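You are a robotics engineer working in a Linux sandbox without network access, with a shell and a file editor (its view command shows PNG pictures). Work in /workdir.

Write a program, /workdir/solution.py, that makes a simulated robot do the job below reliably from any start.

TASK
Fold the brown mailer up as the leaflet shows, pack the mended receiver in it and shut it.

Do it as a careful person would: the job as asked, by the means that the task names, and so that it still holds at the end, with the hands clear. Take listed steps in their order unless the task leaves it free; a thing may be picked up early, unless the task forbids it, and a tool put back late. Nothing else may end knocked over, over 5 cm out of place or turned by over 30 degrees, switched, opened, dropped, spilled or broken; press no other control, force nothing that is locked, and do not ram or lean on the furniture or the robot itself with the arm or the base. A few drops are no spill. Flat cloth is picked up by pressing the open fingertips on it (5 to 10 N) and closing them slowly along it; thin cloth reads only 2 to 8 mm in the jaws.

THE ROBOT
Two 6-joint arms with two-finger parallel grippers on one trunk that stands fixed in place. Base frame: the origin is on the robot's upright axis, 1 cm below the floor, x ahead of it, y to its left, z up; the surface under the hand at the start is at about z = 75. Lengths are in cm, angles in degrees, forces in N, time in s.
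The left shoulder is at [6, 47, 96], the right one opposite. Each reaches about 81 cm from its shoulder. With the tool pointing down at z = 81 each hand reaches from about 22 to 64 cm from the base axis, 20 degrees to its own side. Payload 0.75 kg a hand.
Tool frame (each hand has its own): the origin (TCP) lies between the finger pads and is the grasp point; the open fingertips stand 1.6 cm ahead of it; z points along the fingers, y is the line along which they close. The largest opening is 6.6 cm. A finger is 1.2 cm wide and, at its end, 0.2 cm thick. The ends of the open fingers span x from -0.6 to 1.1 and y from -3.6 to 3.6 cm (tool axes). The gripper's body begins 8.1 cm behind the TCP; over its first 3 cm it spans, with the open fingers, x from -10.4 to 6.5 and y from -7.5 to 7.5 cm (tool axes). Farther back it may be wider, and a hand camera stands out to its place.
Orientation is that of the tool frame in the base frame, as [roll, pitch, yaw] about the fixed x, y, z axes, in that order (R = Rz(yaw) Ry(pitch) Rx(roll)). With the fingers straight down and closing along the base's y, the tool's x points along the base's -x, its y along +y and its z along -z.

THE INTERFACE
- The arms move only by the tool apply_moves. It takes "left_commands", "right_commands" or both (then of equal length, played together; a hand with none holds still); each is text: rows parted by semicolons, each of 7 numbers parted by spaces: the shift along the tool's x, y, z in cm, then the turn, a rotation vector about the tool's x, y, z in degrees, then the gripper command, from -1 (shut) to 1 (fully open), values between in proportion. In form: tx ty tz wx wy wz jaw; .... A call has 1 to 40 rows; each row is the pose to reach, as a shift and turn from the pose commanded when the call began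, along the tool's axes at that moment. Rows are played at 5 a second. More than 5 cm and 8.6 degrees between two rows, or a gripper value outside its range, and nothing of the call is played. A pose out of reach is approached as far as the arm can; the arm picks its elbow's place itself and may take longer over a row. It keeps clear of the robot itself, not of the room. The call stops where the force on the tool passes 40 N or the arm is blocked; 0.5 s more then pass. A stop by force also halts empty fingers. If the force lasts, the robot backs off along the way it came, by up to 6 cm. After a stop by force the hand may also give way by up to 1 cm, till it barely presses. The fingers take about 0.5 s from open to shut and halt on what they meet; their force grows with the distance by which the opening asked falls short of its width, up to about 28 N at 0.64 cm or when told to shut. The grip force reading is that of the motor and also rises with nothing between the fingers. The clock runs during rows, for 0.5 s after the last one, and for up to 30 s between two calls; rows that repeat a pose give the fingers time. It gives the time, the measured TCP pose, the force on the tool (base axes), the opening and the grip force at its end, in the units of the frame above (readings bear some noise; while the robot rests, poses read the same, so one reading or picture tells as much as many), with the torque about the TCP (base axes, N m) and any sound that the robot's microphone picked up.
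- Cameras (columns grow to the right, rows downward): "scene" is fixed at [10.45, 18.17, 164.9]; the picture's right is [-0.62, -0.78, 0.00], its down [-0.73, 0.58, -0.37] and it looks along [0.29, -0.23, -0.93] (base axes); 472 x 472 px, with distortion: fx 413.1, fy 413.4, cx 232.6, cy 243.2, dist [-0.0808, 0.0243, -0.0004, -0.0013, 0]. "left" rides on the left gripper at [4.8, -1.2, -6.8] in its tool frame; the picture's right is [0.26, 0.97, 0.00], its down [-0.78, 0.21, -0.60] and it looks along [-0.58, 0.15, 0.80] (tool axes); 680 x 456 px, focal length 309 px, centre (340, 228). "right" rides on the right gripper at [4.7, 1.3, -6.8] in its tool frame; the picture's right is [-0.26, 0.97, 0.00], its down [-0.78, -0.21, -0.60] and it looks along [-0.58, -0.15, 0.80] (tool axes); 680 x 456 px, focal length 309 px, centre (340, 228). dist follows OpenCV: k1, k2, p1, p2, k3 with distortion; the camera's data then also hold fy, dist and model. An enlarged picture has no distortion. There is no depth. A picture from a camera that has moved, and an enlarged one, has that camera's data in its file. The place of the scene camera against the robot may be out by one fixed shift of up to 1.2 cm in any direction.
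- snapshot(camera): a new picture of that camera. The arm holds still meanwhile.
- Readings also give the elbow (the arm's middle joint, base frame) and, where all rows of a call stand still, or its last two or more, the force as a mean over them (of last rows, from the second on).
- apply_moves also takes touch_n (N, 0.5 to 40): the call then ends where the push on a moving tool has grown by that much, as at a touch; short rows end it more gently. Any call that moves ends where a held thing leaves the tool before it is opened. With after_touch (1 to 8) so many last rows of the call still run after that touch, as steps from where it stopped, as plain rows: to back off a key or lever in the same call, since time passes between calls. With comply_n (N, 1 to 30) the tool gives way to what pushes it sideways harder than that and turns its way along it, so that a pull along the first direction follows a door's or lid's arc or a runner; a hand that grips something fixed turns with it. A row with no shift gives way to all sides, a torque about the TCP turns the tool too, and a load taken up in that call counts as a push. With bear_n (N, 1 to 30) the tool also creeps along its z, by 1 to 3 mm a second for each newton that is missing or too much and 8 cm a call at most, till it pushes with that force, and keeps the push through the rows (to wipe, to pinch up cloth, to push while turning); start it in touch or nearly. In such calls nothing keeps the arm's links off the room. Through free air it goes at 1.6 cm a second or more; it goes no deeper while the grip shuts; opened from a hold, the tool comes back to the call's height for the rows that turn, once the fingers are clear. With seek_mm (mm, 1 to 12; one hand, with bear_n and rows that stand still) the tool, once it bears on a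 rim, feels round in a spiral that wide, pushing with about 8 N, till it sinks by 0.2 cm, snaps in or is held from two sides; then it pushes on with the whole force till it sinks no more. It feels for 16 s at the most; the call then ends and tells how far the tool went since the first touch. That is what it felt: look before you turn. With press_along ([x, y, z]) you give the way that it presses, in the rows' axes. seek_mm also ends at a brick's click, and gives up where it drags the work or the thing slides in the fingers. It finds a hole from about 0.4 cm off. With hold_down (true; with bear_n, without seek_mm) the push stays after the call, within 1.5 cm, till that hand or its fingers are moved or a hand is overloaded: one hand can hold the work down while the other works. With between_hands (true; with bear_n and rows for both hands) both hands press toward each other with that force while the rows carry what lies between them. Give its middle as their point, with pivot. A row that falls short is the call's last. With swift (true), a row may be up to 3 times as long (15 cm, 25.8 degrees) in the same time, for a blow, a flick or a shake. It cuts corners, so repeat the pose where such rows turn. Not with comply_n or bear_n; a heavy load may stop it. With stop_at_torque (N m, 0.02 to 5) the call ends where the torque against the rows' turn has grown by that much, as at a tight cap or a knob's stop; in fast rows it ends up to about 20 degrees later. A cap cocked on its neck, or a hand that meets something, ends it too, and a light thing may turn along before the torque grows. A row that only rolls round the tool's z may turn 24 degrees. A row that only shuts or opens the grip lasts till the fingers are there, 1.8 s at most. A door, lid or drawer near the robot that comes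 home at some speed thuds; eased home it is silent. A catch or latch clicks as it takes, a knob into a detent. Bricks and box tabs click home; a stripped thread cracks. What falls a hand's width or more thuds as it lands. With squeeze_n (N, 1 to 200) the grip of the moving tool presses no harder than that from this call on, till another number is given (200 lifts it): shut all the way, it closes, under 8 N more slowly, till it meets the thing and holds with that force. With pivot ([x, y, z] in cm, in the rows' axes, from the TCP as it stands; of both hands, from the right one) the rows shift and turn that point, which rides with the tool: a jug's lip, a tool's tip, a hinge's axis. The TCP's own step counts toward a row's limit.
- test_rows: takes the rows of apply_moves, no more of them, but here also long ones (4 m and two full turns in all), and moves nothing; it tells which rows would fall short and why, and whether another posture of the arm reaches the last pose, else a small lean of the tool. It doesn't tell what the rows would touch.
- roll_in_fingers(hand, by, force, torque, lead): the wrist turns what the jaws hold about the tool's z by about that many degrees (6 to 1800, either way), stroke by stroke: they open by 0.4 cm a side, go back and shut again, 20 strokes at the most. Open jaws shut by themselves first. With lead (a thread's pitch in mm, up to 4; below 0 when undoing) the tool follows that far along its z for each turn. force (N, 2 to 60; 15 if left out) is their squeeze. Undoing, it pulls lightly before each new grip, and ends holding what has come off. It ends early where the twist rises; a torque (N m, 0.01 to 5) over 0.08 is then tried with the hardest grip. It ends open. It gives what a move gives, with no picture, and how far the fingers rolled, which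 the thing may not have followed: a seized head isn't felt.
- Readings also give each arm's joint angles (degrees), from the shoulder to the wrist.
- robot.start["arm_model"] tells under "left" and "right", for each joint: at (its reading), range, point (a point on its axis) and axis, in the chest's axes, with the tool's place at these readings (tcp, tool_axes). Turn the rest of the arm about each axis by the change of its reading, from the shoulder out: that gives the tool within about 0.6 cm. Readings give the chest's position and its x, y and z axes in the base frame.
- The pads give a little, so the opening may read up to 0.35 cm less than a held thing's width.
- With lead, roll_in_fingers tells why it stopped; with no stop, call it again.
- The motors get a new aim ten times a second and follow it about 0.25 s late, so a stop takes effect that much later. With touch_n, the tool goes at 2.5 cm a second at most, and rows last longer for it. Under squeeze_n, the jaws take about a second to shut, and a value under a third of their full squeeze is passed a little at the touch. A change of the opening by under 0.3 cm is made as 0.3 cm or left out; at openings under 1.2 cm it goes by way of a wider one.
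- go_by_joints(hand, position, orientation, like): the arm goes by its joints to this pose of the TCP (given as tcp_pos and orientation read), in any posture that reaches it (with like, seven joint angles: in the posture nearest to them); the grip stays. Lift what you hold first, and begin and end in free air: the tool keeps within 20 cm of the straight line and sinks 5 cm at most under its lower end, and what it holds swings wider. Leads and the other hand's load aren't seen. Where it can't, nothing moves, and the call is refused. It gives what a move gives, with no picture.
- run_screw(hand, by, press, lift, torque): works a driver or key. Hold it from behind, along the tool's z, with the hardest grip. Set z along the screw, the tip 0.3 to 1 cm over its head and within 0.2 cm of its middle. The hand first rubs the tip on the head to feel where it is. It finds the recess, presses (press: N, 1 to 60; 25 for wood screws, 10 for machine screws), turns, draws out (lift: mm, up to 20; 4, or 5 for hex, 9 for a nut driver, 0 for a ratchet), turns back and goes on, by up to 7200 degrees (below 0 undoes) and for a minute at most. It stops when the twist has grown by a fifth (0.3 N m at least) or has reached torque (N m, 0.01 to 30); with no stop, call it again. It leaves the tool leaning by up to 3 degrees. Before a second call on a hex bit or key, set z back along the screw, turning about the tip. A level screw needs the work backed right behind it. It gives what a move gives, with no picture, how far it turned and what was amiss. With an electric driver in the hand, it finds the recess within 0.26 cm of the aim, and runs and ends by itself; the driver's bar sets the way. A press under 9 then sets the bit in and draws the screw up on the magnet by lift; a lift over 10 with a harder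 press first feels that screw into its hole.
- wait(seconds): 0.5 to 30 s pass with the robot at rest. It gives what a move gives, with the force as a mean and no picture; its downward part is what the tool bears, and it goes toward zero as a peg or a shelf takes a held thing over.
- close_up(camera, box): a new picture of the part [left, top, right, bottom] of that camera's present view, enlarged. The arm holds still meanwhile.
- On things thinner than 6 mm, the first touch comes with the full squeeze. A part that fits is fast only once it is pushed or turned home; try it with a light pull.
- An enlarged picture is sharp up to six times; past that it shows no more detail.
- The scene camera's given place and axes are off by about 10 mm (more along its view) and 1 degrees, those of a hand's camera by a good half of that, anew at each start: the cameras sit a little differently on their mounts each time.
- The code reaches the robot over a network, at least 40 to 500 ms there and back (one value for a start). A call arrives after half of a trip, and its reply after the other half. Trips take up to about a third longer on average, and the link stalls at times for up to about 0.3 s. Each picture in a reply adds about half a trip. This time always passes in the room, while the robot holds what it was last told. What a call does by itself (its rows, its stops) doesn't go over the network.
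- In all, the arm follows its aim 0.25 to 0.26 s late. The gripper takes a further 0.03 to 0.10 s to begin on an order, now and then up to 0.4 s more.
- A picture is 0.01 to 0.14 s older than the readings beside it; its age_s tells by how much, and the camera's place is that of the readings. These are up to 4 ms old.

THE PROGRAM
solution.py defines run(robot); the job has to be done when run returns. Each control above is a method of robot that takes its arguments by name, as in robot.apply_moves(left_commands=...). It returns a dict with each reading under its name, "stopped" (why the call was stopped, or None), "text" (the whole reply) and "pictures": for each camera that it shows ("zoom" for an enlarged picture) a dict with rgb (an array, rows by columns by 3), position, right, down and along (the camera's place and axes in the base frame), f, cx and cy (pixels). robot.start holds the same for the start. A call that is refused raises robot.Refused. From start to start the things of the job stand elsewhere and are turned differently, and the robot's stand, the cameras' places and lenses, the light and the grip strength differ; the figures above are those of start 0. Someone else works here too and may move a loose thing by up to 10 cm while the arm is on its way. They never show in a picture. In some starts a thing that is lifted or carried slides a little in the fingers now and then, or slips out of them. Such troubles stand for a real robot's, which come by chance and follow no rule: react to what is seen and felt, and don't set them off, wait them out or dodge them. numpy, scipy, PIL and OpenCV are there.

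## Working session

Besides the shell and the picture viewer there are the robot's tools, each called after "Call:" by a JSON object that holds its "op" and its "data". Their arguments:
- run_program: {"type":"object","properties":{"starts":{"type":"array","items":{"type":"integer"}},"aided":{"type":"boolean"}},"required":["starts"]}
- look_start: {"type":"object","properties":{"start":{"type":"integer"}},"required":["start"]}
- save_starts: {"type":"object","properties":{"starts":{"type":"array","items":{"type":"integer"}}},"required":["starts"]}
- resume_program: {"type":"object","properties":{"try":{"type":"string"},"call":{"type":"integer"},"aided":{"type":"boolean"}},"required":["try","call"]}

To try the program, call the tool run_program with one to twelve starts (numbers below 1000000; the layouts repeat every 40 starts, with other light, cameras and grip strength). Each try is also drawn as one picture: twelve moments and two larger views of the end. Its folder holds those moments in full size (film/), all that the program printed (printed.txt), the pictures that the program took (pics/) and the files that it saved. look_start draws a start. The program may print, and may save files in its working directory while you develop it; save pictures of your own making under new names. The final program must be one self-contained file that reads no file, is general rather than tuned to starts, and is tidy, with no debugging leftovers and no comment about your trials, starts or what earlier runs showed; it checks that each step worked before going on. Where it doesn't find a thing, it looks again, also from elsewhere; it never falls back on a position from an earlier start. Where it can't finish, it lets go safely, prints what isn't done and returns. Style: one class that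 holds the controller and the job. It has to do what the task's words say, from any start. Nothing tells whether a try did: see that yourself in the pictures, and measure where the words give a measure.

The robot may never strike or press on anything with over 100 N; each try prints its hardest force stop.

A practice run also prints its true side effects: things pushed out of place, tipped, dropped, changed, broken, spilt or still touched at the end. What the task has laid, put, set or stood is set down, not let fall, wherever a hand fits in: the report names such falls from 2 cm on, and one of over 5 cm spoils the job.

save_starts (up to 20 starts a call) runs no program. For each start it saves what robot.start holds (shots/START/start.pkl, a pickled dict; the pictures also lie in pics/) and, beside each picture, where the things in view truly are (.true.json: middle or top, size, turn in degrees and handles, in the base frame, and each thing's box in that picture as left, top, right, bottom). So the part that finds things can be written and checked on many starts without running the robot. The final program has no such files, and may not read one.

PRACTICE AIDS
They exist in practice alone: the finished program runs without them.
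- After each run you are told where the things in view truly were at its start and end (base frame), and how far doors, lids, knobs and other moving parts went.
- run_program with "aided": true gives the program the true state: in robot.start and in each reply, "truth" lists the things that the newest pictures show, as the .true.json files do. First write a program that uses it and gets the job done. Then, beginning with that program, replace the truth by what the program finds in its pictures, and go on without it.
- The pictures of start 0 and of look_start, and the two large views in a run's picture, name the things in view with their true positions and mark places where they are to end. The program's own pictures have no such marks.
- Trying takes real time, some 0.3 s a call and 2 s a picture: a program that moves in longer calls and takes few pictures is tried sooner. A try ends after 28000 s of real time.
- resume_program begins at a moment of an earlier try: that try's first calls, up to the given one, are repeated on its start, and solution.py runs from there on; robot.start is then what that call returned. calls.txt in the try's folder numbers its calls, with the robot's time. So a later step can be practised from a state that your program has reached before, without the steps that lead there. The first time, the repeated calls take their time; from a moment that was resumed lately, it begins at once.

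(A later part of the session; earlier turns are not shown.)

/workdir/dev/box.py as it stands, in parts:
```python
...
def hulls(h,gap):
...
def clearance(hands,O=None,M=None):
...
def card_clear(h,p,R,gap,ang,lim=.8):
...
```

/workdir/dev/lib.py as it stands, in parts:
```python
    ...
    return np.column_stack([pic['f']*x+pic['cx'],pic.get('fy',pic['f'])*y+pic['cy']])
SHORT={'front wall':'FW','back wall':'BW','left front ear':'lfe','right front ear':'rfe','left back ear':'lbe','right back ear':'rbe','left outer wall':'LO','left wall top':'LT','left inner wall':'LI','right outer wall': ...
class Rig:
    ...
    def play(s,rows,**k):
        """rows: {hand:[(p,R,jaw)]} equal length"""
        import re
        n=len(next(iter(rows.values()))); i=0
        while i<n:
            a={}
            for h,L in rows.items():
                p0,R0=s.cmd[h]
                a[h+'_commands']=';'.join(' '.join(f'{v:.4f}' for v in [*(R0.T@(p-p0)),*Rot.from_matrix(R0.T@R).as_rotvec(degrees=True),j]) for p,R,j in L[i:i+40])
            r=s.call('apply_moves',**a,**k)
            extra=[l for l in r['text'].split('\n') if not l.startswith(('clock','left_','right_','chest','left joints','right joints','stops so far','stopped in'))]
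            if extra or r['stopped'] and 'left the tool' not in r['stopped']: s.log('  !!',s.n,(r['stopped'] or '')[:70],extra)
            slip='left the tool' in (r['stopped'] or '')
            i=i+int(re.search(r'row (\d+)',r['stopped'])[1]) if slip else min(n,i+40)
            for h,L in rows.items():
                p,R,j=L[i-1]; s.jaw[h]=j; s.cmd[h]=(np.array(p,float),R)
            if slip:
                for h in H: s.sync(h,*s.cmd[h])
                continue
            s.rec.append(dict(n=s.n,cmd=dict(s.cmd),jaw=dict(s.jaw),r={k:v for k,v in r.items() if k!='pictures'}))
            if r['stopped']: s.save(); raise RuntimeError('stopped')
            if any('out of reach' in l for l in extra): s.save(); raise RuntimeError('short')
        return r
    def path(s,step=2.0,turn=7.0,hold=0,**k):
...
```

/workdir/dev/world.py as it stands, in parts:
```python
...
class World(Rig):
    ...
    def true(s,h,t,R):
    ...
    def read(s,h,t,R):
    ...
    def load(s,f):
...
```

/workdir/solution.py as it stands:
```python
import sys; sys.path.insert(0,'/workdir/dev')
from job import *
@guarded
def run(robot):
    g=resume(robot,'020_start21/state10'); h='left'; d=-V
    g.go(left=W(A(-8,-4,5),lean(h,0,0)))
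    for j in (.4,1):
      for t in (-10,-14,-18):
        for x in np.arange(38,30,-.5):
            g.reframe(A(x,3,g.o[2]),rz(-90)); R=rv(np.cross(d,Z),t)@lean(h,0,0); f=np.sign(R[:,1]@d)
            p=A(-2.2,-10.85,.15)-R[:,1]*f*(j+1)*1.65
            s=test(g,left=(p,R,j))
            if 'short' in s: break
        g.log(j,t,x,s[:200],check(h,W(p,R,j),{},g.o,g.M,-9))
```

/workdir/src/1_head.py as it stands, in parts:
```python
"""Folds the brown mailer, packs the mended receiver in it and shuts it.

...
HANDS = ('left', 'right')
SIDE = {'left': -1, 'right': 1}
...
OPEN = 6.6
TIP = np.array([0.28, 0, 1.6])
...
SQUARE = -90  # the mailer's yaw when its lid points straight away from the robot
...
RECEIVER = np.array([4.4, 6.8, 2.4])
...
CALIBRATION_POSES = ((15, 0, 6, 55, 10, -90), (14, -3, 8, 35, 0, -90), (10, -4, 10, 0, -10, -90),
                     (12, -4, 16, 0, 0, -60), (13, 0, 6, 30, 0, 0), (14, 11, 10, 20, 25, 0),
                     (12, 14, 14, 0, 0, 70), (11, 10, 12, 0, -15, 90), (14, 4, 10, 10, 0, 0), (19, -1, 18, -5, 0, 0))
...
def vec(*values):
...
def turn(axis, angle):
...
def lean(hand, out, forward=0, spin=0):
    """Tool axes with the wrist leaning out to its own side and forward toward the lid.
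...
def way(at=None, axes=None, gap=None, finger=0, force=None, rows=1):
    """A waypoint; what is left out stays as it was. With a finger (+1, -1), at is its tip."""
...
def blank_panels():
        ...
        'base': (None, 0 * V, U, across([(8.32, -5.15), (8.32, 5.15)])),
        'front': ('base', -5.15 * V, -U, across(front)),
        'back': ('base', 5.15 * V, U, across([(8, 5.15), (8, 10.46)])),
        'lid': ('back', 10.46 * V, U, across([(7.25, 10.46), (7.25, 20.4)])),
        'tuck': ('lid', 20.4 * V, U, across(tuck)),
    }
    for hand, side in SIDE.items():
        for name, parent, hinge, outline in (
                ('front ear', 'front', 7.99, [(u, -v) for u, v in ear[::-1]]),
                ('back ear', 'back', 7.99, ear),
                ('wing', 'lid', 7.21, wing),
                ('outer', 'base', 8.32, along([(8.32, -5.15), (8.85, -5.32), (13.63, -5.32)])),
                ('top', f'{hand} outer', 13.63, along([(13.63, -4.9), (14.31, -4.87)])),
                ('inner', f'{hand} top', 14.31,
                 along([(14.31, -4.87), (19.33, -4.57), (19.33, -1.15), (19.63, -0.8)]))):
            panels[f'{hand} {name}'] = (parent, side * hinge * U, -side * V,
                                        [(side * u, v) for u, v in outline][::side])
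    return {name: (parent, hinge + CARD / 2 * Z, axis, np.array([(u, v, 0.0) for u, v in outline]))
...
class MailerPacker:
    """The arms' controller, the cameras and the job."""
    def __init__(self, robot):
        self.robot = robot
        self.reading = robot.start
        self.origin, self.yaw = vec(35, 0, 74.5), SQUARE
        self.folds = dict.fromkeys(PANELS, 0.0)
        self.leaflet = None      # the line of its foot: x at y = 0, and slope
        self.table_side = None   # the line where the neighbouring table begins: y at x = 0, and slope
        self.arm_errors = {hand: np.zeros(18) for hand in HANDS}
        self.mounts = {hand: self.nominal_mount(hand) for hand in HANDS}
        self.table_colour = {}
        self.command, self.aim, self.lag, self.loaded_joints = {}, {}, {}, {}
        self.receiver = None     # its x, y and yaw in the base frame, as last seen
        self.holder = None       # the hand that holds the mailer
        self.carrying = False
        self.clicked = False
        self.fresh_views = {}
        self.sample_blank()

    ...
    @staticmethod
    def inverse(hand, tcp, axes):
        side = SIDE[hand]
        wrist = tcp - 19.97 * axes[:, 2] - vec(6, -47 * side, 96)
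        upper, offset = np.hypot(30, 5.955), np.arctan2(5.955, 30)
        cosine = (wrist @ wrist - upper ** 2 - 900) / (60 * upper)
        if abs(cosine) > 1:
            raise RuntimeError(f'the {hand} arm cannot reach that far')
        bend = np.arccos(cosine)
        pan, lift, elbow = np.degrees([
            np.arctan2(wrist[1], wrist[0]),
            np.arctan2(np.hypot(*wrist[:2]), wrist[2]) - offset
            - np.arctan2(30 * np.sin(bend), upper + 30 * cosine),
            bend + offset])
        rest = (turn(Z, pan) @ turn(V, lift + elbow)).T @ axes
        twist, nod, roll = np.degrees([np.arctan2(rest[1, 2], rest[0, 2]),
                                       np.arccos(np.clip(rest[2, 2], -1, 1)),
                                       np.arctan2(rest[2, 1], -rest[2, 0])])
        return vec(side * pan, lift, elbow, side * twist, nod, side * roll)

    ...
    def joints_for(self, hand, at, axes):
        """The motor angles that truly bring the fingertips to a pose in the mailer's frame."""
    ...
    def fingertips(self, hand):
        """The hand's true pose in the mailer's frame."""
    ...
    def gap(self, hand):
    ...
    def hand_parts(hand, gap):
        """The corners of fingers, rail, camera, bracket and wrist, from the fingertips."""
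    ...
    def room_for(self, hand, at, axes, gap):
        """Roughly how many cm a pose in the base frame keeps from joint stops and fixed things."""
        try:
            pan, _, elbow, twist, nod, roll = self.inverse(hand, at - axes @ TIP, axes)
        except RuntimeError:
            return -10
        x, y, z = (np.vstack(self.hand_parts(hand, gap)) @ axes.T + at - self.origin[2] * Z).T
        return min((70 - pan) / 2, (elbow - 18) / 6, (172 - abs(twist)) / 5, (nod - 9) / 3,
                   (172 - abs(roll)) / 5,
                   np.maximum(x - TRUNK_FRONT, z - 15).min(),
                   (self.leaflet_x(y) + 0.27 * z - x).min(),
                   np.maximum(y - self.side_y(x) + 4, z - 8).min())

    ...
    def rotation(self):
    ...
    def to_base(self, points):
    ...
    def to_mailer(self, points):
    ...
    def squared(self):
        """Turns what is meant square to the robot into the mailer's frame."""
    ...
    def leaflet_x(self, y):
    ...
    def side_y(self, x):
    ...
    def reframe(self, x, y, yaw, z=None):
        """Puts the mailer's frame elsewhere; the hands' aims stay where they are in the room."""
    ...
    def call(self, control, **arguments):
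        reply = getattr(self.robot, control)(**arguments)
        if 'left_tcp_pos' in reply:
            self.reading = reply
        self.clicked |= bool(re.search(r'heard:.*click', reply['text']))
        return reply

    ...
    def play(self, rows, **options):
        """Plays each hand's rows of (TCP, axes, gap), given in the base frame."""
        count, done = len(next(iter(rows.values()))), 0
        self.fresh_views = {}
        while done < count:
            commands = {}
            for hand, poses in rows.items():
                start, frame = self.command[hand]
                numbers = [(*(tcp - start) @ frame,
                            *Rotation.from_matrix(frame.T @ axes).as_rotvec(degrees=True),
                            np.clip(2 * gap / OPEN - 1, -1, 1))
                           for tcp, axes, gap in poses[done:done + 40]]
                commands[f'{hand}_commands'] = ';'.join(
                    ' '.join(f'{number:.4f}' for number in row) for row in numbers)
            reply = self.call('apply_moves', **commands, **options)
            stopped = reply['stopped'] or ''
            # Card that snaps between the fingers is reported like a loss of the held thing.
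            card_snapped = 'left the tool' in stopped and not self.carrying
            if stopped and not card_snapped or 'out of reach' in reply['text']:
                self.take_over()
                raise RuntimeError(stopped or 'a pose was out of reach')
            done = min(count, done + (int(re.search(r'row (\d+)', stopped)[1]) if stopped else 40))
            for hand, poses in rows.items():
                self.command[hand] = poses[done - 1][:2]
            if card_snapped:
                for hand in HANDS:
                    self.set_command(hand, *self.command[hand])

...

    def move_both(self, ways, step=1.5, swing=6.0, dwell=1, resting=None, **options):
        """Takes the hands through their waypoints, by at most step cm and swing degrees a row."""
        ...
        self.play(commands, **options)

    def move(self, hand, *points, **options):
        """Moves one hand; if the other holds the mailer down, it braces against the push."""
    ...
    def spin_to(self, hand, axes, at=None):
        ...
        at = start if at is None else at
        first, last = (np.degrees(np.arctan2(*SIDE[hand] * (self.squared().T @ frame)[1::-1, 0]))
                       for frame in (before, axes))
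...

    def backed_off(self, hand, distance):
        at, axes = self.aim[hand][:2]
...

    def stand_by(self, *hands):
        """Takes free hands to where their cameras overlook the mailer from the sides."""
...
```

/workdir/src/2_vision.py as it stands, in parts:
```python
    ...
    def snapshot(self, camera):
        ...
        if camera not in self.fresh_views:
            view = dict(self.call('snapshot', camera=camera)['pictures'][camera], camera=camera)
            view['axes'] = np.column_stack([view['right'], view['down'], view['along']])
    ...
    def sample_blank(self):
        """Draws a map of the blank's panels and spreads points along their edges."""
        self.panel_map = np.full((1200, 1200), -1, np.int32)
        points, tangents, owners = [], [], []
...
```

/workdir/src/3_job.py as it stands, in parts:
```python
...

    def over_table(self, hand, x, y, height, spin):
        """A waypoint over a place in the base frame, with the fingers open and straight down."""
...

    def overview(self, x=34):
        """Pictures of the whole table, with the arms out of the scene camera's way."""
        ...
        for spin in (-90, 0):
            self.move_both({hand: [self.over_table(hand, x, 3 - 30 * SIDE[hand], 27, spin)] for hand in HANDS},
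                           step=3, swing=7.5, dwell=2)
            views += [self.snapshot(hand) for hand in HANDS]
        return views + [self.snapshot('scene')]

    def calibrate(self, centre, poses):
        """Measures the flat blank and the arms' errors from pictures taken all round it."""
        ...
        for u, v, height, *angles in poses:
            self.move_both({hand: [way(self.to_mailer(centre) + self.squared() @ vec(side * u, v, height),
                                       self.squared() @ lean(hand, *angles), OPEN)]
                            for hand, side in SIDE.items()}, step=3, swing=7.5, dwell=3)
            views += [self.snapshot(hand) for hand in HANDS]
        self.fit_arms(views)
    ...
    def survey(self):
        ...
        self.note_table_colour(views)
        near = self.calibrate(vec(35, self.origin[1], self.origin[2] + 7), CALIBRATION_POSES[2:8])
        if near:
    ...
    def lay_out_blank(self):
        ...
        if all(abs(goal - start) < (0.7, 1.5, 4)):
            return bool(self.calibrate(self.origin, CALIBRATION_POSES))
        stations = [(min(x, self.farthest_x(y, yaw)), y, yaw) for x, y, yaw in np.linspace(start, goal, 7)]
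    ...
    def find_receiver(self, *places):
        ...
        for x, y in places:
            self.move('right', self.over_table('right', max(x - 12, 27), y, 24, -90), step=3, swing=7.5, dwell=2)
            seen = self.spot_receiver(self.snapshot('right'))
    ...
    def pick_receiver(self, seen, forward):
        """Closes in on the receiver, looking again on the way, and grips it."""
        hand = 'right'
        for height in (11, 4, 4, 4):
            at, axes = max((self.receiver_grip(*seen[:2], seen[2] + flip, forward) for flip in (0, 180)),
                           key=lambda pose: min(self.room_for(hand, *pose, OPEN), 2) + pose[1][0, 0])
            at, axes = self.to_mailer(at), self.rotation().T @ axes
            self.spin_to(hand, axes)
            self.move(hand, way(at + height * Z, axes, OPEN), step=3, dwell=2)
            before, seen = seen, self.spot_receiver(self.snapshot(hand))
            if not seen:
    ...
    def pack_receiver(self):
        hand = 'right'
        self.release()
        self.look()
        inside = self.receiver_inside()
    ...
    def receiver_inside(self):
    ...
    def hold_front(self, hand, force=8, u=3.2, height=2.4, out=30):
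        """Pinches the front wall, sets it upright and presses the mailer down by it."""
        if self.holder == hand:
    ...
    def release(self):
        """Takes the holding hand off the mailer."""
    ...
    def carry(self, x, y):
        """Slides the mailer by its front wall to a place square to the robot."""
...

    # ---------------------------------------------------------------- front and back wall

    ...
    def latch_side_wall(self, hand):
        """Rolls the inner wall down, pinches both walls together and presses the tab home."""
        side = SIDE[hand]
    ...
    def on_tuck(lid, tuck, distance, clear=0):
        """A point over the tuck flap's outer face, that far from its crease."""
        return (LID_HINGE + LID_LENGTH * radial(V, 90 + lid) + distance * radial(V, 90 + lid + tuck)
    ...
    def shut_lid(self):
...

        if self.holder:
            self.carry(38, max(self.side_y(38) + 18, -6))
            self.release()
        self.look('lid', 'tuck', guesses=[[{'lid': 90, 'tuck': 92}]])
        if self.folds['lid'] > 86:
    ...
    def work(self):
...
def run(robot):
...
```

```bash
cd /workdir && python3 - <<'EOF'
s=open('/workdir/src/1_head.py').read()
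a=s.index("        first, last = (np.degrees(np.arctan2(*SIDE"); b=s.index("    def backed_off")
s=s[:a]+'''        pan, *_, roll = self.joints_for(hand, at, axes) - self.joints_for(hand, start, before)
        halfway = turn(Z, SIDE[hand] * (pan - roll) / 2) @ before
        self.move(hand, way((start + at) / 2, halfway), way(at, axes), step=2.5, swing=7.5)

'''+s[b:]
open('/workdir/src/1_head.py','w').write(s)
EOF
cat > build <<'EOF'
#!/bin/bash
# build            : final solution.py
# build dev 'ARGS' : logging wrapper, ARGS are keyword arguments of devrun
cd /workdir; (cat src/1_head.py; echo; cat src/2_vision.py; echo; cat src/3_job.py) > dev/main.py
if [ "$1" = dev ]; then (cat dev/main.py; echo; sed '/^from main import/d' dev/wrap.py; echo "def run(robot): devrun(robot,$2)") > solution.py; else cp dev/main.py solution.py; fi
python3 -c "import ast;ast.parse(open('/workdir/solution.py').read())"
EOF
chmod +x build
cat > dev/wrap.py <<'EOF'
from main import *
import pickle,time,traceback
np.set_printoptions(precision=2,suppress=True,linewidth=200)
TRUE={'front':'front wall','back':'back wall','lid':'lid','tuck':'tuck flap'}; ABBR={'front':'FW','back':'BW','lid':'LID','tuck':'tk'}
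for _h in HANDS:
    for _a,_b,_c in (('front ear','front ear','fe'),('back ear','back ear','be'),('wing','lid wing','w'),('outer','outer wall','O'),('top','wall top','T'),('inner','inner wall','I')):
        TRUE[f'{_h} {_a}']=f'{_h} {_b}'; ABBR[f'{_h} {_a}']=_h[0]+_c
class Dev(MailerPacker):
    def __init__(s,robot):
        s.T={}; s.seen=set(); s.n=0; s.rec=[]; s.last={}; s.npic=0; super().__init__(robot); s.note(robot.start); s.t0=time.time(); open('log.txt','w')
    def log(s,*a):
        with open('log.txt','a') as f: print(*a,file=f)
    def note(s,r):
        for t in r.get('truth') or []: s.T[t['name']]=t; s.seen.add(t['name'])
    def call(s,control,**k):
        if control in('apply_moves','wait'): s.seen=set()
        s.n+=1; r=super().call(control,**k); s.note(r)
        if control=='apply_moves':
            extra=[l[:110] for l in r['text'].split('\n') if not l.startswith(('clock','left_','right_','chest','left joints','right joints','stops so far','stopped in'))]
            if extra or r['stopped'] and ('left the tool' not in r['stopped'] or s.carrying): s.log('  !!',s.n,(r['stopped'] or '')[:90],extra)
        return r
    def snapshot(s,camera):
        new=camera not in s.fresh_views; v=super().snapshot(camera)
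        if new: s.npic+=1; v['pic']=s.npic; v['n']=s.n
        return v
    def tf(s,fresh=True): return {k:s.T['brown mailer '+v]['now'] for k,v in TRUE.items() if 'brown mailer '+v in (s.seen if fresh else s.T)}
    def move_both(s,ways,**k):
        super().move_both(ways,**k); t=s.tf(); ch={k:v for k,v in t.items() if abs(v-s.last.get(k,0))>2.5}; s.last.update(ch)
        fr=[f for f in traceback.extract_stack() if f.name not in('move','move_both','<dictcomp>')][-1]
        s.log('    .',s.n,fr.name,*[f"{h[0]}{(s.fingertips(h)[0]-s.aim[h][0]).round(1)}g{s.gap(h):.1f}" for h in ways if h!=k.get('resting')],*[f'{ABBR[k]}={v:.0f}' for k,v in ch.items()])
    def perr(s):
        m=s.T.get('brown mailer')
        return f"at{np.r_[s.origin,s.yaw].round(1)}"+(f" err{np.r_[s.origin-m['centre']+[0,0,.15],s.yaw-m['yaw']].round(1)}{'' if 'brown mailer' in s.seen else '(old)'}"+(f" tilt{m['tilt']}" if m['tilt'] else '') if m else '')
    def state(s): return {k:v for k,v in s.__dict__.items() if k not in('robot','rec','panel_map','edges','rim','fresh_views','t0')}|{'reading':{k:v for k,v in s.reading.items() if k!='pictures'}}
    def record(s,kind,views,**k):
        s.rec.append(pickle.dumps(dict(kind=kind,state=s.state(),views=[{a:b for a,b in v.items() if a not in('rgb','bright','warm','clear','gain','slopes')} for v in views],**k)))
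    def fit_mailer(s,views,guesses,*a):
        s.record('look',views,guesses=guesses); s.asked=sorted({n for g in guesses for n in g[0]}); return super().fit_mailer(views,guesses,*a)
    def look(s,*a,**k):
        t=time.process_time(); r=super().look(*a,**k); T=s.tf()
        s.log('  look',s.n,s.perr(),*[f"{ABBR[n]}={s.folds[n]:.0f}/{T[n]:.0f}" if n in T else f"{ABBR[n]}={s.folds[n]:.0f}/?" for n in s.asked],f'{time.process_time()-t:.0f}s'); return r
    def find_blank(s,views):
        s.record('find',views); r=super().find_blank(views); s.log('  find',r,s.perr()); return r
    def fit_arms(s,views):
        s.record('arms',views); t=time.process_time(); r=super().fit_arms(views); s.log('  arms',r,s.perr(),f'{time.process_time()-t:.0f}s'); return r
    def survey_table(s,views):
        s.record('table',views); super().survey_table(views); s.log('  table',s.leaflet,s.table_side)
    def spot_receiver(s,view,*a):
        s.record('receiver',[view]); r=super().spot_receiver(view,*a); m=s.T.get('mended receiver')
        s.log('  recv',s.n,r and np.round(r,1),m and (f"err{np.r_[np.subtract(r[:2],m['centre'][:2]),(r[2]-m['yaw']+90)%180-90].round(1)}" if r else f"true{m['centre']}"),'' if 'mended receiver' in s.seen else '(old)'); return r
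    def let_go(s):
        s.log('  TROUBLE',s.n,traceback.format_exc().strip().split('\n')[-1][:150],[f.name for f in traceback.extract_tb(__import__('sys').exc_info()[2])][1:-3]); super().let_go()
    def achieve(s,name,step,*a):
        s.log(f"== {s.index} {name} n{s.n} clock{s.reading['clock']:.0f} real{time.time()-s.t0:.0f}"); pickle.dump(s.state(),open(f'step{s.index}.pkl','wb'))
        r=super().achieve(name,step,*a); s.index+=1; return r
    def steps(s): return super().steps()[s.index:s.until]
    def take_over(s):
        if s.__dict__.pop('skip',0): return
        super().take_over()
def devrun(robot,until=None,resume=None,cls=None):
    cls=cls or Dev
    if resume:
        d=pickle.load(open(f'/workdir/runs/{resume}.pkl','rb'))
        if 'left_tcp_pos' not in robot.start: robot.start={**d['reading'],**robot.start}
    g=cls(robot); g.index=0
    if resume: g.__dict__.update(d); g.skip=1; g.npic=0
    g.until=until
    try: g.work()
    except Exception: g.log('CRASH',traceback.format_exc()[-900:]); print('CRASH')
    g.log(f"END n{g.n} clock{g.reading['clock']:.0f} real{time.time()-g.t0:.0f}",*[f'{ABBR[k]}={v:.0f}' for k,v in g.tf(False).items() if abs(v)>2]); pickle.dump(g.state(),open('end.pkl','wb')); pickle.dump(g.rec,open('rec.pkl','wb'))
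EOF
cat > dev/dry.py <<'EOF'
"""dry run: kinematic checks of the whole job with nominal folds"""
import sys; sys.path.insert(0,'/workdir/dev')
from wrap import *
import box
class Fake:
    class Refused(Exception): pass
    def __init__(s):
        s.start={'text':'','stopped':None,'clock':0}
        for h,y in (('left',22),('right',-10)): s.start.update({h+'_tcp_pos':[35,y,104],h+'_orientation':[180,0,180],h+'_finger_gap':6.6})
    def __getattr__(s,n): return lambda **k:s.start
OLD={k:(v if v[-1] not in 'OTI' or v=='LID' else v.upper()) for k,v in ABBR.items()}
class Dry(MailerPacker):
    def __init__(s,foot,seam,pose,recv,slope=0,card=False):
        super().__init__(Fake()); s.leaflet=vec(foot,-slope); s.table_side=vec(seam-35*slope,slope); s.true=pose; s.recv=recv; s.out={}; s.prev={}; s.env=[]; s.card=card; s.cur=''
    def warn(s,k,v,lim):
        fr=[f for f in traceback.extract_stack() if f.filename.endswith('main.py') and f.name not in('move','move_both','spin_to','stand_by','withdraw')][-1]
        key=(s.cur,f'{fr.name}:{fr.lineno}',k)
        if v<lim: s.out[key]=min(s.out.get(key,99),round(float(v),1))
    def interpolate(s,ways,step,swing):
        rows=super().interpolate(ways,step,swing); N=len(next(iter(rows.values())))
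        for i in range(N-1,-1,-2):
            P={h:(rows[h][i] if h in rows else s.aim[h])[:3] for h in HANDS}
            if i%4<2 and np.linalg.norm(P['left'][0]-P['right'][0])<32: c=box.clearance(P); s.warn(c[1],c[0],.6)
            for h in rows:
                p,R,g=P[h]; q=s.joints_for(h,p,R); Q=np.vstack([a for a,_ in box.hulls(h,round(g*2)/2)])@R.T+p; x,y,z=(s.to_base(Q)-s.origin[2]*Z).T
                for k,v,l in (('q1',70-q[0],1),('elbow',q[2],18),('q4',175-abs(q[3]),4),('q5',q[4],9),('q6',175-abs(q[5]),4),('trunk',np.maximum(x-17.7,z-15).min(),.3),('leaflet',np.maximum(s.leaflet_x(y)+.27*z-x,s.side_y(x)+18-y).min(),.8),('wheels',np.maximum(y-s.side_y(x)+4,z-8).min(),0)): s.warn(h[0]+' '+k,v,l)
                if h in s.prev: s.warn(h[0]+' jump',-abs(q-s.prev[h]).max() if i<N-1 else 0,-40)
                s.prev[h]=q
                if h=='right' and 'receiver' not in s.cur and 'finding' not in s.cur: s.env.append((s.cur,np.c_[x,y,z][z<3.4]))
                if s.card and step>=1.5 and 'fold' in s.cur+'fold'*('tuck' in s.cur or 'lid' in s.cur or 'pack' in s.cur):
                    for w in box.card_clear(h,p,R,g,{OLD[k]:v for k,v in s.folds.items() if k in OLD},.3).split():
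                        if 'table' not in w: s.warn(h[0]+' '+w.split('@')[0],float(w.split(':')[1]),.3)
        return rows
    def play(s,rows,**k):
        for h,L in rows.items():
            P=[s.command[h]]+[l[:2] for l in L]
            s.warn('row cm',5-max(np.linalg.norm(a[0]-b[0]) for a,b in zip(P,P[1:])),.3); s.warn('row deg',8.6-max(np.degrees(Rotation.from_matrix(a[1].T@b[1]).magnitude()) for a,b in zip(P,P[1:])),.2)
            s.command[h]=L[-1][:2]; p,R,g,_=s.aim[h]; R=s.rotation()@R
            s.reading.update({h+'_tcp_pos':s.to_base(p)-R@TIP,h+'_orientation':Rotation.from_matrix(R).as_euler('xyz',degrees=True),h+'_finger_gap':4.34 if g==0 and 'receiver' in s.cur else g})
    def snapshot(s,c): return {'camera':c}
    def look(s,*a,**k): pass
    def find_blank(s,v): s.reframe(*s.true); return True
    def fit_arms(s,v): return True
    fit_mount=note_table_colour=survey_table=look
    def spot_receiver(s,v,*a): return s.recv
    def set_receiver_down(s,at): super().set_receiver_down(at); R=s.rotation()@s.aim['right'][1]; s.recv=(*s.to_base(at)[:2],np.degrees(np.arctan2(R[1,1],R[0,1]))); s.parked=getattr(s,'parked',s.recv)
    def move_both(s,ways,**k):
        f=sys._getframe(1)
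        super().move_both(ways,**k)
        if f.f_code.co_name in('lay_out_blank','drag') and 'ends' in f.f_locals: s.reframe(*f.f_locals['goal']); s.laid=f.f_locals['goal']
    def call(s,c,**k):
        if c=='wait':
            f=sys._getframe(1); n=f.f_code.co_name; L=f.f_locals
            s.folds.update({'fold_front_wall':lambda:{'front':87},'fold_back_wall':lambda:{'back':88,'lid':6},'fold_ear':lambda:{f"{L['hand']} {'back' if L['end']>0 else 'front'} ear":87},'fold_wing':lambda:{L['hand']+' wing':85},'shut_lid':lambda:{'lid':90,'tuck':92}}.get(n,dict)())
        return super().call(c,**k)
    def crack_back_wall(s): super().crack_back_wall(); s.folds['back']=34
    def latch_side_wall(s,h): s.folds.update(zip([h+' outer',h+' top',h+' inner'],(90,82,98))); s.clicked=True; super().latch_side_wall(h); s.clicked=True
    def crease_tuck(s): r=super().crease_tuck(); s.folds['tuck']=51; return r
    def let_go(s): raise
    def achieve(s,name,*a): s.cur=name; return super().achieve(name,*a)
    def near_parked(s):
        out={}
        for n,Q in s.env:
            if len(Q):
                d=abs((Q-[*s.parked[:2],1.2])@turn(Z,s.parked[2]))-RECEIVER/2; out[n]=min(out.get(n,99),round(float(d.max(1).min()),1))
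        return {k:v for k,v in out.items() if v<1.5}
if __name__=='__main__':
    g=Dry(*eval(sys.argv[1])); g.work(); print('laid',g.laid,'parked',np.round(g.parked),g.near_parked())
    by={}
    for (a,b,c),v in g.out.items(): by.setdefault((a,b),[]).append(f'{c} {v}')
    for (a,b),v in by.items(): print(a.split(' ',2)[-1],b,'; '.join(v))
EOF
./build dev && time python3 dev/dry.py "61,-28,(34,9,-118),(32,-18,-156)"
```

```text
finding the mailer: the right arm cannot reach that far
The hands could not be taken clear: the right arm cannot reach that far
Not done: finding the mailer, putting the receiver aside, laying the mailer out, folding the front wall, folding the back wall, folding the left ears, folding the right ears, folding the right side wall, folding the left side wall, packing the receiver, creasing the tuck flap, folding the left wing, folding the right wing, shutting the lidTraceback (most recent call last):
  File "/workdir/dev/dry.py", line 68, in <module>
    g=Dry(*eval(sys.argv[1])); g.work(); print('laid',g.laid,'parked',np.round(g.parked),g.near_parked())
                                                      ^^^^^^
AttributeError: 'Dry' object has no attribute 'laid'

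real	0m0.705s
user	0m0.743s
sys	0m0.065s
```

```bash
cd /workdir && python3 - <<'EOF'
s=open('/workdir/src/1_head.py').read()
s=s.replace('''        self.leaflet = None      # the line of its foot: x at y = 0, and slope
        self.table_side = None   # the line where the neighbouring table begins: y at x = 0, and slope
''','''        self.leaflet = vec(np.inf, 0)      # the line of its foot: x at y = 0, and slope
        self.table_side = vec(-np.inf, 0)  # where the neighbouring table begins: y at x = 0, and slope
''')
a=s.index("    def stand_by(")
s=s[:a]+'''    def viewpoint(self, hand, x, y, height, *angles):
        """A waypoint for the open hand over a place in the base frame, or as near as it has room."""
        axes = turn(Z, SQUARE) @ lean(hand, *angles)
        for place in np.linspace((x, y), (34, -22 * SIDE[hand]), 25):
            at = vec(*place, self.origin[2] + height)
            if self.room_for(hand, at, axes, OPEN) > 1:
                break
        return way(self.to_mailer(at), self.rotation().T @ axes, OPEN, force=0)

    def go_to_viewpoints(self, points):
        if any(np.linalg.norm(point['pose'][0] - self.aim[hand][0]) > 1.5 or abs(
                point['pose'][1] - self.aim[hand][1]).max() > 0.1 for hand, point in points.items()):
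            self.move_both({hand: [point] for hand, point in points.items()}, step=3, swing=7.5, dwell=3)

    def stand_by(self, *hands):
        """Takes free hands to where their cameras overlook the mailer from the sides."""
        x, y, _ = self.origin
        self.go_to_viewpoints({hand: self.viewpoint(hand, max(x - 1, 33), y - 19 * SIDE[hand], 18, -5)
                               for hand in hands})
'''
open('/workdir/src/1_head.py','w').write(s)
s=open('/workdir/src/3_job.py').read()
a=s.index("    def over_table("); b=s.index("    def overview(")
s=s[:a]+s[b:]
s=s.replace('''            self.move_both({hand: [self.over_table(hand, x, 3 - 30 * SIDE[hand], 27, spin)] for hand in HANDS},
                           step=3, swing=7.5, dwell=2)
''','''            self.go_to_viewpoints({hand: self.viewpoint(hand, x, 3 - 30 * side, 27, 0, 0, spin)
                                   for hand, side in SIDE.items()})
''')
s=s.replace("def calibrate(self, centre, poses):","def calibrate(self, x, lift, poses):")
s=s.replace('''            self.move_both({hand: [way(self.to_mailer(centre) + self.squared() @ vec(side * u, v, height),
                                       self.squared() @ lean(hand, *angles), OPEN)]
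                            for hand, side in SIDE.items()}, step=3, swing=7.5, dwell=3)
''','''            self.go_to_viewpoints({hand: self.viewpoint(hand, x + v, self.origin[1] - side * u, height + lift, *angles)
                                   for hand, side in SIDE.items()})
''')
s=s.replace("self.calibrate(vec(35, self.origin[1], self.origin[2] + 7), CALIBRATION_POSES[2:8])","self.calibrate(35, 7, CALIBRATION_POSES[2:8])")
s=s.replace("self.calibrate(self.origin, CALIBRATION_POSES)","self.calibrate(min(self.origin[0] + 2, 38), 0, CALIBRATION_POSES)")
s=s.replace("self.move('right', self.over_table('right', max(x - 12, 27), y, 24, -90), step=3, swing=7.5, dwell=2)","self.go_to_viewpoints({'right': self.viewpoint('right', max(x - 12, 27), y, 24, 0, 0, -90)})")
s=s.replace('''        if self.holder:
            self.carry(38, max(self.side_y(38) + 18, -6))
            self.release()
''','''        self.release()
''')
s=s.replace('''        hand = 'right'
        self.release()
        self.look()
        inside = self.receiver_inside()
        if inside:
''','''        hand = 'right'
        if self.holder:
            self.carry(min(self.leaflet_x(0) - 20, 38), max(self.side_y(38) + 21, -6))
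            self.release()
        self.stand_by(*HANDS)
        self.look()
        if self.receiver_inside():
''')
open('/workdir/src/3_job.py','w').write(s)
EOF
./build dev && time python3 dev/dry.py "61,-28,(34,9,-118),(32,-18,-156)"
```

```text
finding the mailer: the right arm cannot reach that far
The hands could not be taken clear: the right arm cannot reach that far
Not done: finding the mailer, putting the receiver aside, laying the mailer out, folding the front wall, folding the back wall, folding the left ears, folding the right ears, folding the right side wall, folding the left side wall, packing the receiver, creasing the tuck flap, folding the left wing, folding the right wing, shutting the lidTraceback (most recent call last):
  File "/workdir/dev/dry.py", line 68, in <module>
    g=Dry(*eval(sys.argv[1])); g.work(); print('laid',g.laid,'parked',np.round(g.parked),g.near_parked())
                                                      ^^^^^^
AttributeError: 'Dry' object has no attribute 'laid'

real	0m0.513s
user	0m0.678s
sys	0m0.040s
```

```bash
cd /workdir && python3 - <<'EOF'
s=open('/workdir/src/1_head.py').read()
s=s.replace('''        cosine = (wrist @ wrist - upper ** 2 - 900) / (60 * upper)
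        if abs(cosine) > 1:
            raise RuntimeError(f'the {hand} arm cannot reach that far')
''','''        cosine = np.clip((wrist @ wrist - upper ** 2 - 900) / (60 * upper), -1, 0.995)
''')
s=s.replace('''    def inverse(hand, tcp, axes):
''','''    def inverse(hand, tcp, axes):
        """The joint angles for a pose; toward one that is too far the arm stretches out."""
''')
s=s.replace('''        try:
            pan, _, elbow, twist, nod, roll = self.inverse(hand, at - axes @ TIP, axes)
        except RuntimeError:
            return -10
''','''        pan, _, _, twist, nod, roll = self.inverse(hand, at - axes @ TIP, axes)
        stretch = np.linalg.norm(at - 21.6 * axes[:, 2] - vec(6, -47 * SIDE[hand], 96))
''')
s=s.replace("(elbow - 18) / 6","59.5 - stretch")
open('/workdir/src/1_head.py','w').write(s)
EOF
sed -i "s/('elbow',q\[2\],18)/('elbow',q[2],24)/" dev/dry.py
./build dev && time python3 dev/dry.py "61,-28,(34,9,-118),(32,-18,-156)"
```

```text
The receiver is packed and the mailer is shut.
laid [  35.4    7.  -120. ] parked [  55.  -22. -120.] {'folding the right ears': 0.1}
back wall hold_front:1051 r q1 -1.1; r trunk -0.2
back wall hold_front:1052 r trunk 0.2
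right side wall raise_side_wall:1248 r wheels -1.1
right wing fold_wing:1346 r wheels -0.1
right wing fold_wing:1349 r wheels -0.0
lid shut_lid:1375 right dummy/dummy -0.5
real	0m5.545s
user	0m5.708s
sys	0m0.040s
```

```bash
cd /workdir && (python3 dev/dry.py "58,-20,(27,20,-60),(55,-5,30),.1" > tmp/d1 &  python3 dev/dry.py "66,-38,(40,-7,-122),(30,-33,80),-.1" > tmp/d2; wait; cat tmp/d1 tmp/d2); python3 dev/dry.py "63,-28,(34,9,-118),(32,-18,-156),0,True" | cut -c1-200
```

```text
The receiver is packed and the mailer is shut.
laid [  34.09   11.   -130.  ] parked [  49.  -13. -120.] {'folding the right ears': -0.3}
receiver aside pick_receiver:967 r elbow 17.0
receiver aside pick_receiver:966 r elbow 17.0
receiver aside pick_receiver:974 r elbow 17.0; r leaflet 0.3
receiver aside pick_receiver:975 r elbow 17.0; r leaflet 0.3
receiver aside park_receiver:1001 r elbow 17.0; r leaflet 0.5
receiver aside park_receiver:1002 r elbow 17.0
front wall fold_front_wall:1107 l trunk -0.2
back wall hold_front:1051 r q1 -9.9; r trunk -1.7
back wall hold_front:1052 r q1 -4.7; r trunk -1.1
back wall hold_front:1053 r q1 -3.5; r trunk -0.5
back wall carry:1074 r q1 -3.4; r trunk -0.4
back wall carry:1076 r trunk -1.0; r q1 -2.8
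back wall crack_back_wall:1153 r trunk -0.5
back wall release:1060 r trunk -0.5
left ears hold_front:1052 r trunk -0.5
left ears hold_front:1053 r trunk -0.5
left ears carry:1074 r trunk -0.5
left ears fold_ear:1212 l leaflet -2.0; l trunk -2.3
left ears fold_ear:1213 l leaflet -0.3
right ears fold_ear:1212 r q4 3.4; r trunk -2.3
right side wall raise_side_wall:1248 r wheels -1.1
right side wall latch_side_wall:1275 r q1 0.9
left wing fold_wing:1346 l leaflet -1.8
left wing fold_wing:1347 l leaflet 0.4
right wing fold_wing:1346 r wheels -0.6
right wing fold_wing:1347 r wheels -0.5
right wing fold_wing:1349 r wheels -0.3
lid shut_lid:1374 r elbow 17.0
lid shut_lid:1375 right dummy/dummy -0.5; r elbow 17.0
The receiver is packed and the mailer is shut.
laid [ 38.5   7.  -90. ] parked [  59.  -34. -120.] {'folding the right ears': 0.3}
right side wall raise_side_wall:1248 r wheels -1.1
lid shut_lid:1375 right dummy/dummy -0.5
The receiver is packed and the mailer is shut.
laid [  36.46    7.   -110.  ] parked [  55.  -22. -120.] {'folding the right ears': -0.2}
front wall fold_front_wall:1102 r base/f- -0.2; r base/f+ -0.1; r BW/f- 0.3
front wall fold_front_wall:1114 r base/f- -0.2; r base/f+ -0.1; r BW/f- 0.3
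front wall fold_front_wall:1117 r base/f- -0.2; r base/f+ -0.1; r BW/f- 0.3
front wall fold_front_wall:1118 r base/f- -0.2; r base/f+ -0.1; r BW/f- 0.3
front wall release:1060 r base/f+ -0.2; r base/f- -0.2; r BW/f- 0.1
back wall hold_front:1053 r FW/f- -0.2; r FW/f+ -0.1
back wall carry:1074 r FW/f- -0.3; r FW/f+ -0.0
back wall carry:1076 r FW/f- -0.7; r FW/f+ -0.0
back wall crack_back_wall:1151 r FW/f+ -0.1; r FW/f- 0.2
back wall crack_back_wall:1153 r FW/f- -0.3; r FW/f+ -0.3
back wall release:1060 r FW/f- -0.3; r FW/f+ -0.8; r rfe/cam -0.4; r base/f- -0.1; r base/f+ -0.1; r FW/cam 0.2; r RI/f+ -0.1; r RI/f- -0.1
back wall hold_down:1038 r FW/f+ -0.5; r rfe/cam 0.1
back wall crack_back_wall:1158 r FW/f+ -0.7; r rfe/cam -0.4; r base/f+ -0.1; r base/f- -0.1; r FW/cam 0.2
back wall crack_back_wall:1159 r FW/f+ -0.7; r rfe/cam -0.4; r base/f+ -0.1; r base/f- -0.1; r FW/cam 0.2
back wall fold_back_wall:1174 r RI/f+ -0.1; r RI/f- -0.1
back wall fold_back_wall:1178 r RI/f+ -0.1; r RI/f- -0.1
back wall fold_back_wall:1180 l lw/f+ -1.2; l LID/f+ -0.4; l LID/f- 0.1; l lw/f- 0.1; r RI/f+ -0.1; r RI/f- -0.1
back wall fold_back_wall:1186 r RI/f+ -0.1; r RI/f- -0.1
left ears hold_front:1053 r FW/f- -0.3; r FW/f+ -0.0
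left ears fold_ear:1212 r FW/f- -0.3; r FW/f+ -0.0; l trunk -0.7
right ears release:1060 r FW/f- -0.3; r FW/f+ -0.0
right ears hold_front:1053 l FW/f+ -0.3; l FW/f- -0.0
right ears fold_ear:1212 l FW/f+ -0.3; l FW/f- -0.0; r trunk -0.7
right side wall erect_back_wall:1191 l FW/f+ -0.3; l FW/f- -0.0
right side wall erect_back_wall:1193 l FW/f+ -0.3; l FW/f- -0.0
right side wall raise_side_wall:1248 r wheels -1.1; l FW/f+ -0.3; l FW/f- -0.0
right side wall raise_side_wall:1251 l LID/rail -0.8; l lw/rail -0.8; l tk/rail -0.1; l FW/f- -0.3; l FW/f+ -0.3
right side wall raise_side_wall:1253 l FW/f+ -0.3; l FW/f- -0.3
right side wall latch_side_wall:1275 r tk/dummy -0.1; r FW/f+ -0.0; r RO/f- -0.0; r RT/f- 0.1; r rfe/f- 0.1; l FW/f+ -0.3; l FW/f- -0.0
right side wall latch_side_wall:1276 r RO/f- -0.8; r rfe/f- -0.7; r RT/f- -0.8; r RI/f+ -0.3; r RT/f+ -0.2; r tk/dummy -0.1; r RI/f- -0.2; r FW/f+ 0.0; r rfe/f+ 0.2; r FW/f- 0.0; l FW/f+ -0.3; l FW/f-
right side wall latch_side_wall:1277 r RO/f- -0.5; r RI/f+ -0.4; r RT/f- -0.4; r FW/f+ -0.3; r rfe/f- -0.3; r RT/f+ -0.2; r tk/dummy -0.1; r rfe/f+ 0.0; r FW/f- 0.1; r RI/f- 0.1; r RO/f+ 0.2; l FW/f+ 
right side wall latch_side_wall:1278 l FW/f+ -0.3; l FW/f- -0.0; r tk/dummy -0.1; r FW/f+ -0.3; r RO/f- -0.4; r RI/f+ -0.4; r rfe/f- -0.3; r RT/f- -0.3; r RT/f+ -0.2; r rfe/f+ 0.0; r RI/f- 0.1; r RO/f
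right side wall latch_side_wall:1280 l FW/f+ -0.3; l FW/f- -0.0
right side wall latch_side_wall:1282 l FW/f+ -0.3; l FW/f- -0.0; r RI/f+ -0.1; r RT/f+ -0.1; r RT/f- -0.1; r RO/f- -0.0; r RI/f- 0.1
left side wall release:1060 l FW/f+ -0.3; l FW/f- -0.0
left side wall hold_front:1053 r FW/f- -0.3; r FW/f+ -0.0; r RI/f- 0.2; r RT/f- 0.2
left side wall raise_side_wall:1248 r FW/f- -0.3; r FW/f+ -0.0; r RI/f- 0.2; r RT/f- 0.2
left side wall raise_side_wall:1251 r LID/rail -0.8; r rw/rail -0.8; r tk/rail -0.1; r FW/f+ -0.3; r FW/f- -0.3; r RI/f- 0.2; r RT/f- 0.2
left side wall raise_side_wall:1253 r FW/f- -0.3; r FW/f+ -0.3; r RI/f- 0.2; r RT/f- 0.2
left side wall latch_side_wall:1275 l tk/dummy -0.1; l FW/f- -0.0; l LO/f+ -0.0; l LT/f+ 0.1; l lfe/f+ 0.1; r FW/f- -0.3; r FW/f+ -0.0; r RI/f- 0.2; r RT/f- 0.2
left side wall latch_side_wall:1276 l LO/f+ -0.8; l lfe/f+ -0.7; l LT/f+ -0.8; l LI/f- -0.3; l LT/f- -0.2; l tk/dummy -0.1; l LI/f+ -0.2; l FW/f- 0.0; l lfe/f- 0.2; l FW/f+ 0.0; r FW/f- -0.3; r FW/f+ 
left side wall latch_side_wall:1277 l LO/f+ -0.5; l LI/f- -0.4; l LT/f+ -0.4; l FW/f- -0.3; l lfe/f+ -0.4; l LT/f- -0.2; l tk/dummy -0.1; l lfe/f- 0.0; l FW/f+ 0.1; l LI/f+ 0.1; l LO/f- 0.2; r FW/f- -
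left side wall latch_side_wall:1278 r FW/f- -0.3; r FW/f+ -0.0; r RI/f- 0.2; r RT/f- 0.2; l tk/dummy -0.1; l FW/f- -0.3; l LO/f+ -0.5; l LI/f- -0.4; l lfe/f+ -0.3; l LT/f+ -0.3; l LT/f- -0.2; l lfe/f-
left side wall latch_side_wall:1280 r FW/f- -0.3; r FW/f+ -0.0; r RI/f- 0.2; r RT/f- 0.2
left side wall latch_side_wall:1282 r FW/f- -0.3; r FW/f+ -0.0; r RI/f- 0.2; r RT/f- 0.2; l LI/f- -0.1; l LT/f- -0.1; l LT/f+ -0.1; l LO/f+ -0.0; l LI/f+ 0.1
receiver carry:1074 r FW/f- -0.3; r FW/f+ -0.0; r RI/f- 0.2; r RT/f- 0.2
receiver carry:1076 r FW/f- -0.7; r FW/f+ -0.0; r RI/f- 0.2; r RT/f- 0.2
receiver release:1060 r RI/f- 0.2; r RT/f- 0.2; r FW/f- -0.3; r FW/f+ -0.0
receiver pick_receiver:967 r rw/dummy -1.0; r tk/dummy -0.0; r LID/dummy 0.1
receiver pick_receiver:975 r rw/dummy -1.7; r LID/dummy -0.4
receiver pack_receiver:1019 r rw/dummy -1.6; r LID/dummy -0.3
tuck flap hold_front:1053 r FW/f- -0.3; r FW/f+ -0.0; r RI/f- 0.2; r RT/f- 0.2
tuck flap crease_tuck:1324 r FW/f- -0.3; r FW/f+ -0.0; r RI/f- 0.2; r RT/f- 0.2
tuck flap crease_tuck:1325 l tk/f- -0.6; r FW/f- -0.3; r FW/f+ -0.0; r RI/f- 0.2; r RT/f- 0.2
tuck flap crease_tuck:1326 l lw/f+ -0.6; r FW/f- -0.3; r FW/f+ -0.0; r RI/f- 0.2; r RT/f- 0.2; l tk/f- -0.6
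tuck flap crease_tuck:1327 r FW/f- -0.3; r FW/f+ -0.0; r RI/f- 0.2; r RT/f- 0.2; l lw/f+ -0.5
left wing fold_wing:1346 r FW/f- -0.3; r FW/f+ -0.0; r RI/f- 0.2; r RT/f- 0.2
right wing release:1060 r RI/f- 0.2; r RT/f- 0.2; r FW/f- -0.3; r FW/f+ -0.0
right wing hold_front:1053 l lw/rail -0.8; l FW/f+ -0.3; l FW/f- 0.0; l LI/f+ 0.2; l LT/f+ 0.2
right wing fold_wing:1346 l lw/rail -0.8; l FW/f+ -0.3; l FW/f- 0.0; l LI/f+ 0.2; l LT/f+ 0.2; r wheels -0.1
right wing fold_wing:1349 r wheels -0.0
lid release:1060 l lw/rail -0.8; l LI/f+ 0.2; l LT/f+ 0.2; l FW/f+ -0.3; l FW/f- 0.0
lid shut_lid:1374 r tk/f+ 0.1
lid shut_lid:1375 right dummy/dummy -0.5
lid shut_lid:1379 r tk/f- -1.0; r tk/rail -0.5
lid go_to_viewpoints:428 r tk/f- -0.6
```

```bash
cd /workdir && cat > tmp/t1.py <<'EOF'
import sys; sys.path.insert(0,'/workdir/dev')
from dry import *
import json
for f,sp in ((22,-95),(22,-85),(22,-75),(15,-85),(15,-75),(10,-95),(10,-85)):
    R=lean('right',50,f,sp); P=MailerPacker.hand_parts('right',0); p=vec(11.5,5.8,1)
    print(f,sp,[(Q@R.T+p)[(Q@R.T)[:,2].argmin()].round(1) for Q in P[2:5]],box.card_clear('right',p,R,0,{'BW':88,'FW':90,'LID':6},.5))
L=[]
for n in range(40):
    T={}
    for c in('scene','left','right'):
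        d=json.load(open(f'shots/{n}/pics/000_{c}.true.json'))
        for t in (d if isinstance(d,list) else d.get('things',d)): T[t['name']]=t
    m=T.get('brown mailer'); r=T.get('mended receiver')
    L.append((n,m and (*m['centre'][:2],m['yaw']),r and (*r['centre'][:2],r['yaw'])))
pickle.dump(L,open('dev/layouts.pkl','wb'))
print(' '.join(f"{n}:{'%d,%d,%d'%m if m else None}/{'%d,%d,%d'%r if r else None}" for n,m,r in L))
EOF
python3 tmp/t1.py
```

```text
22 -95 [array([24. ,  8.5,  0.7]), array([17.4,  4.6,  8.3]), array([22.9, 17.9,  1.9])] rbe/f-@1.2:-0.2 rbe/f+@-0.1:-0.01
22 -85 [array([23.4, 10.4,  0.6]), array([18. ,  4.3,  7.7]), array([21.1, 19.2,  3.6])] rbe/f-@1.1:-0.13 rbe/f+@1.4:-0.07
22 -75 [array([22.4, 12.3,  0.9]), array([18.7,  4.2,  6.9]), array([19. , 19.9,  5.7])] rbe/f+@2.0:-0.22 rbe/f-@1.2:-0.06
15 -85 [array([23.4, 10.4,  0.9]), array([18.1,  3.4,  7.3]), array([21.2, 18.8,  5. ])] rbe/f+@2.2:-0.29 rbe/f-@1.3:-0.21 RO/f+@-0.6:0.49
15 -75 [array([23.8,  7.3,  1.3]), array([19.4,  1.2,  6.4]), array([20.6, 13.9,  7.1])] rbe/f+@1.7:-0.37 rbe/f-@1.2:-0.13 RO/f-@-0.5:0.47 RO/f+@-0.6:0.49
10 -95 [array([24. ,  8.3,  0.9]), array([17.5,  3.1,  7.8]), array([23.2, 17.4,  4. ])] rbe/f-@1.4:-0.35 rbe/f+@1.9:-0.3
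10 -85 [array([23.4, 10.4,  1.2]), array([18.2,  2.9,  7. ]), array([21.3, 18.4,  6.1])] rbe/f+@2.1:-0.43 rbe/f-@1.2:-0.26 RO/f+@-0.6:0.46 RO/f-@-0.6:0.47
0:34,9,-118/32,-18,-156 1:32,17,-103/38,-9,-24 2:37,8,-57/48,-15,80 3:39,11,-74/46,-15,-118 4:29,3,-70/50,-10,65 5:28,12,-106/29,-19,-109 6:29,13,-82/31,-17,-53 7:29,12,-104/39,-11,130 8:38,21,-102/48,-2,-32 9:29,19,-97/33,-11,122 10:37,10,-122/34,-16,-38 11:37,13,-102/31,-14,98 12:31,9,-74/48,-4,-76 13:38,5,-82/49,-18,-140 14:30,15,-91/40,-16,-59 15:38,10,-113/52,-14,-25 16:30,-7,-116/35,-32,63 17:37,1,-65/35,-26,86 18:26,5,-82/33,-16,178 19:38,8,-98/50,-17,173 20:40,8,-82/56,-17,123 21:37,6,-95/53,-18,-1 22:29,-5,-72/43,-19,-158 23:30,9,-84/51,-12,33 24:28,14,-60/45,-18,67 25:29,10,-73/37,-12,56 26:32,-4,-94/53,-21,-122 27:31,7,-76/43,-12,113 28:38,4,-106/51,-25,62 29:32,12,-85/42,-7,-123 30:38,13,-116/41,-16,-172 31:33,15,-105/45,-10,73 32:36,15,-65/37,-19,55 33:30,5,-77/51,-7,-150 34:34,18,-91/46,-6,-15 35:30,10,-104/43,-16,59 36:33,-4,-61/31,-33,8 37:36,15,-114/43,-10,179 38:29,4,-62/53,-17,-106 39:35,12,-62/31,-17,46
```

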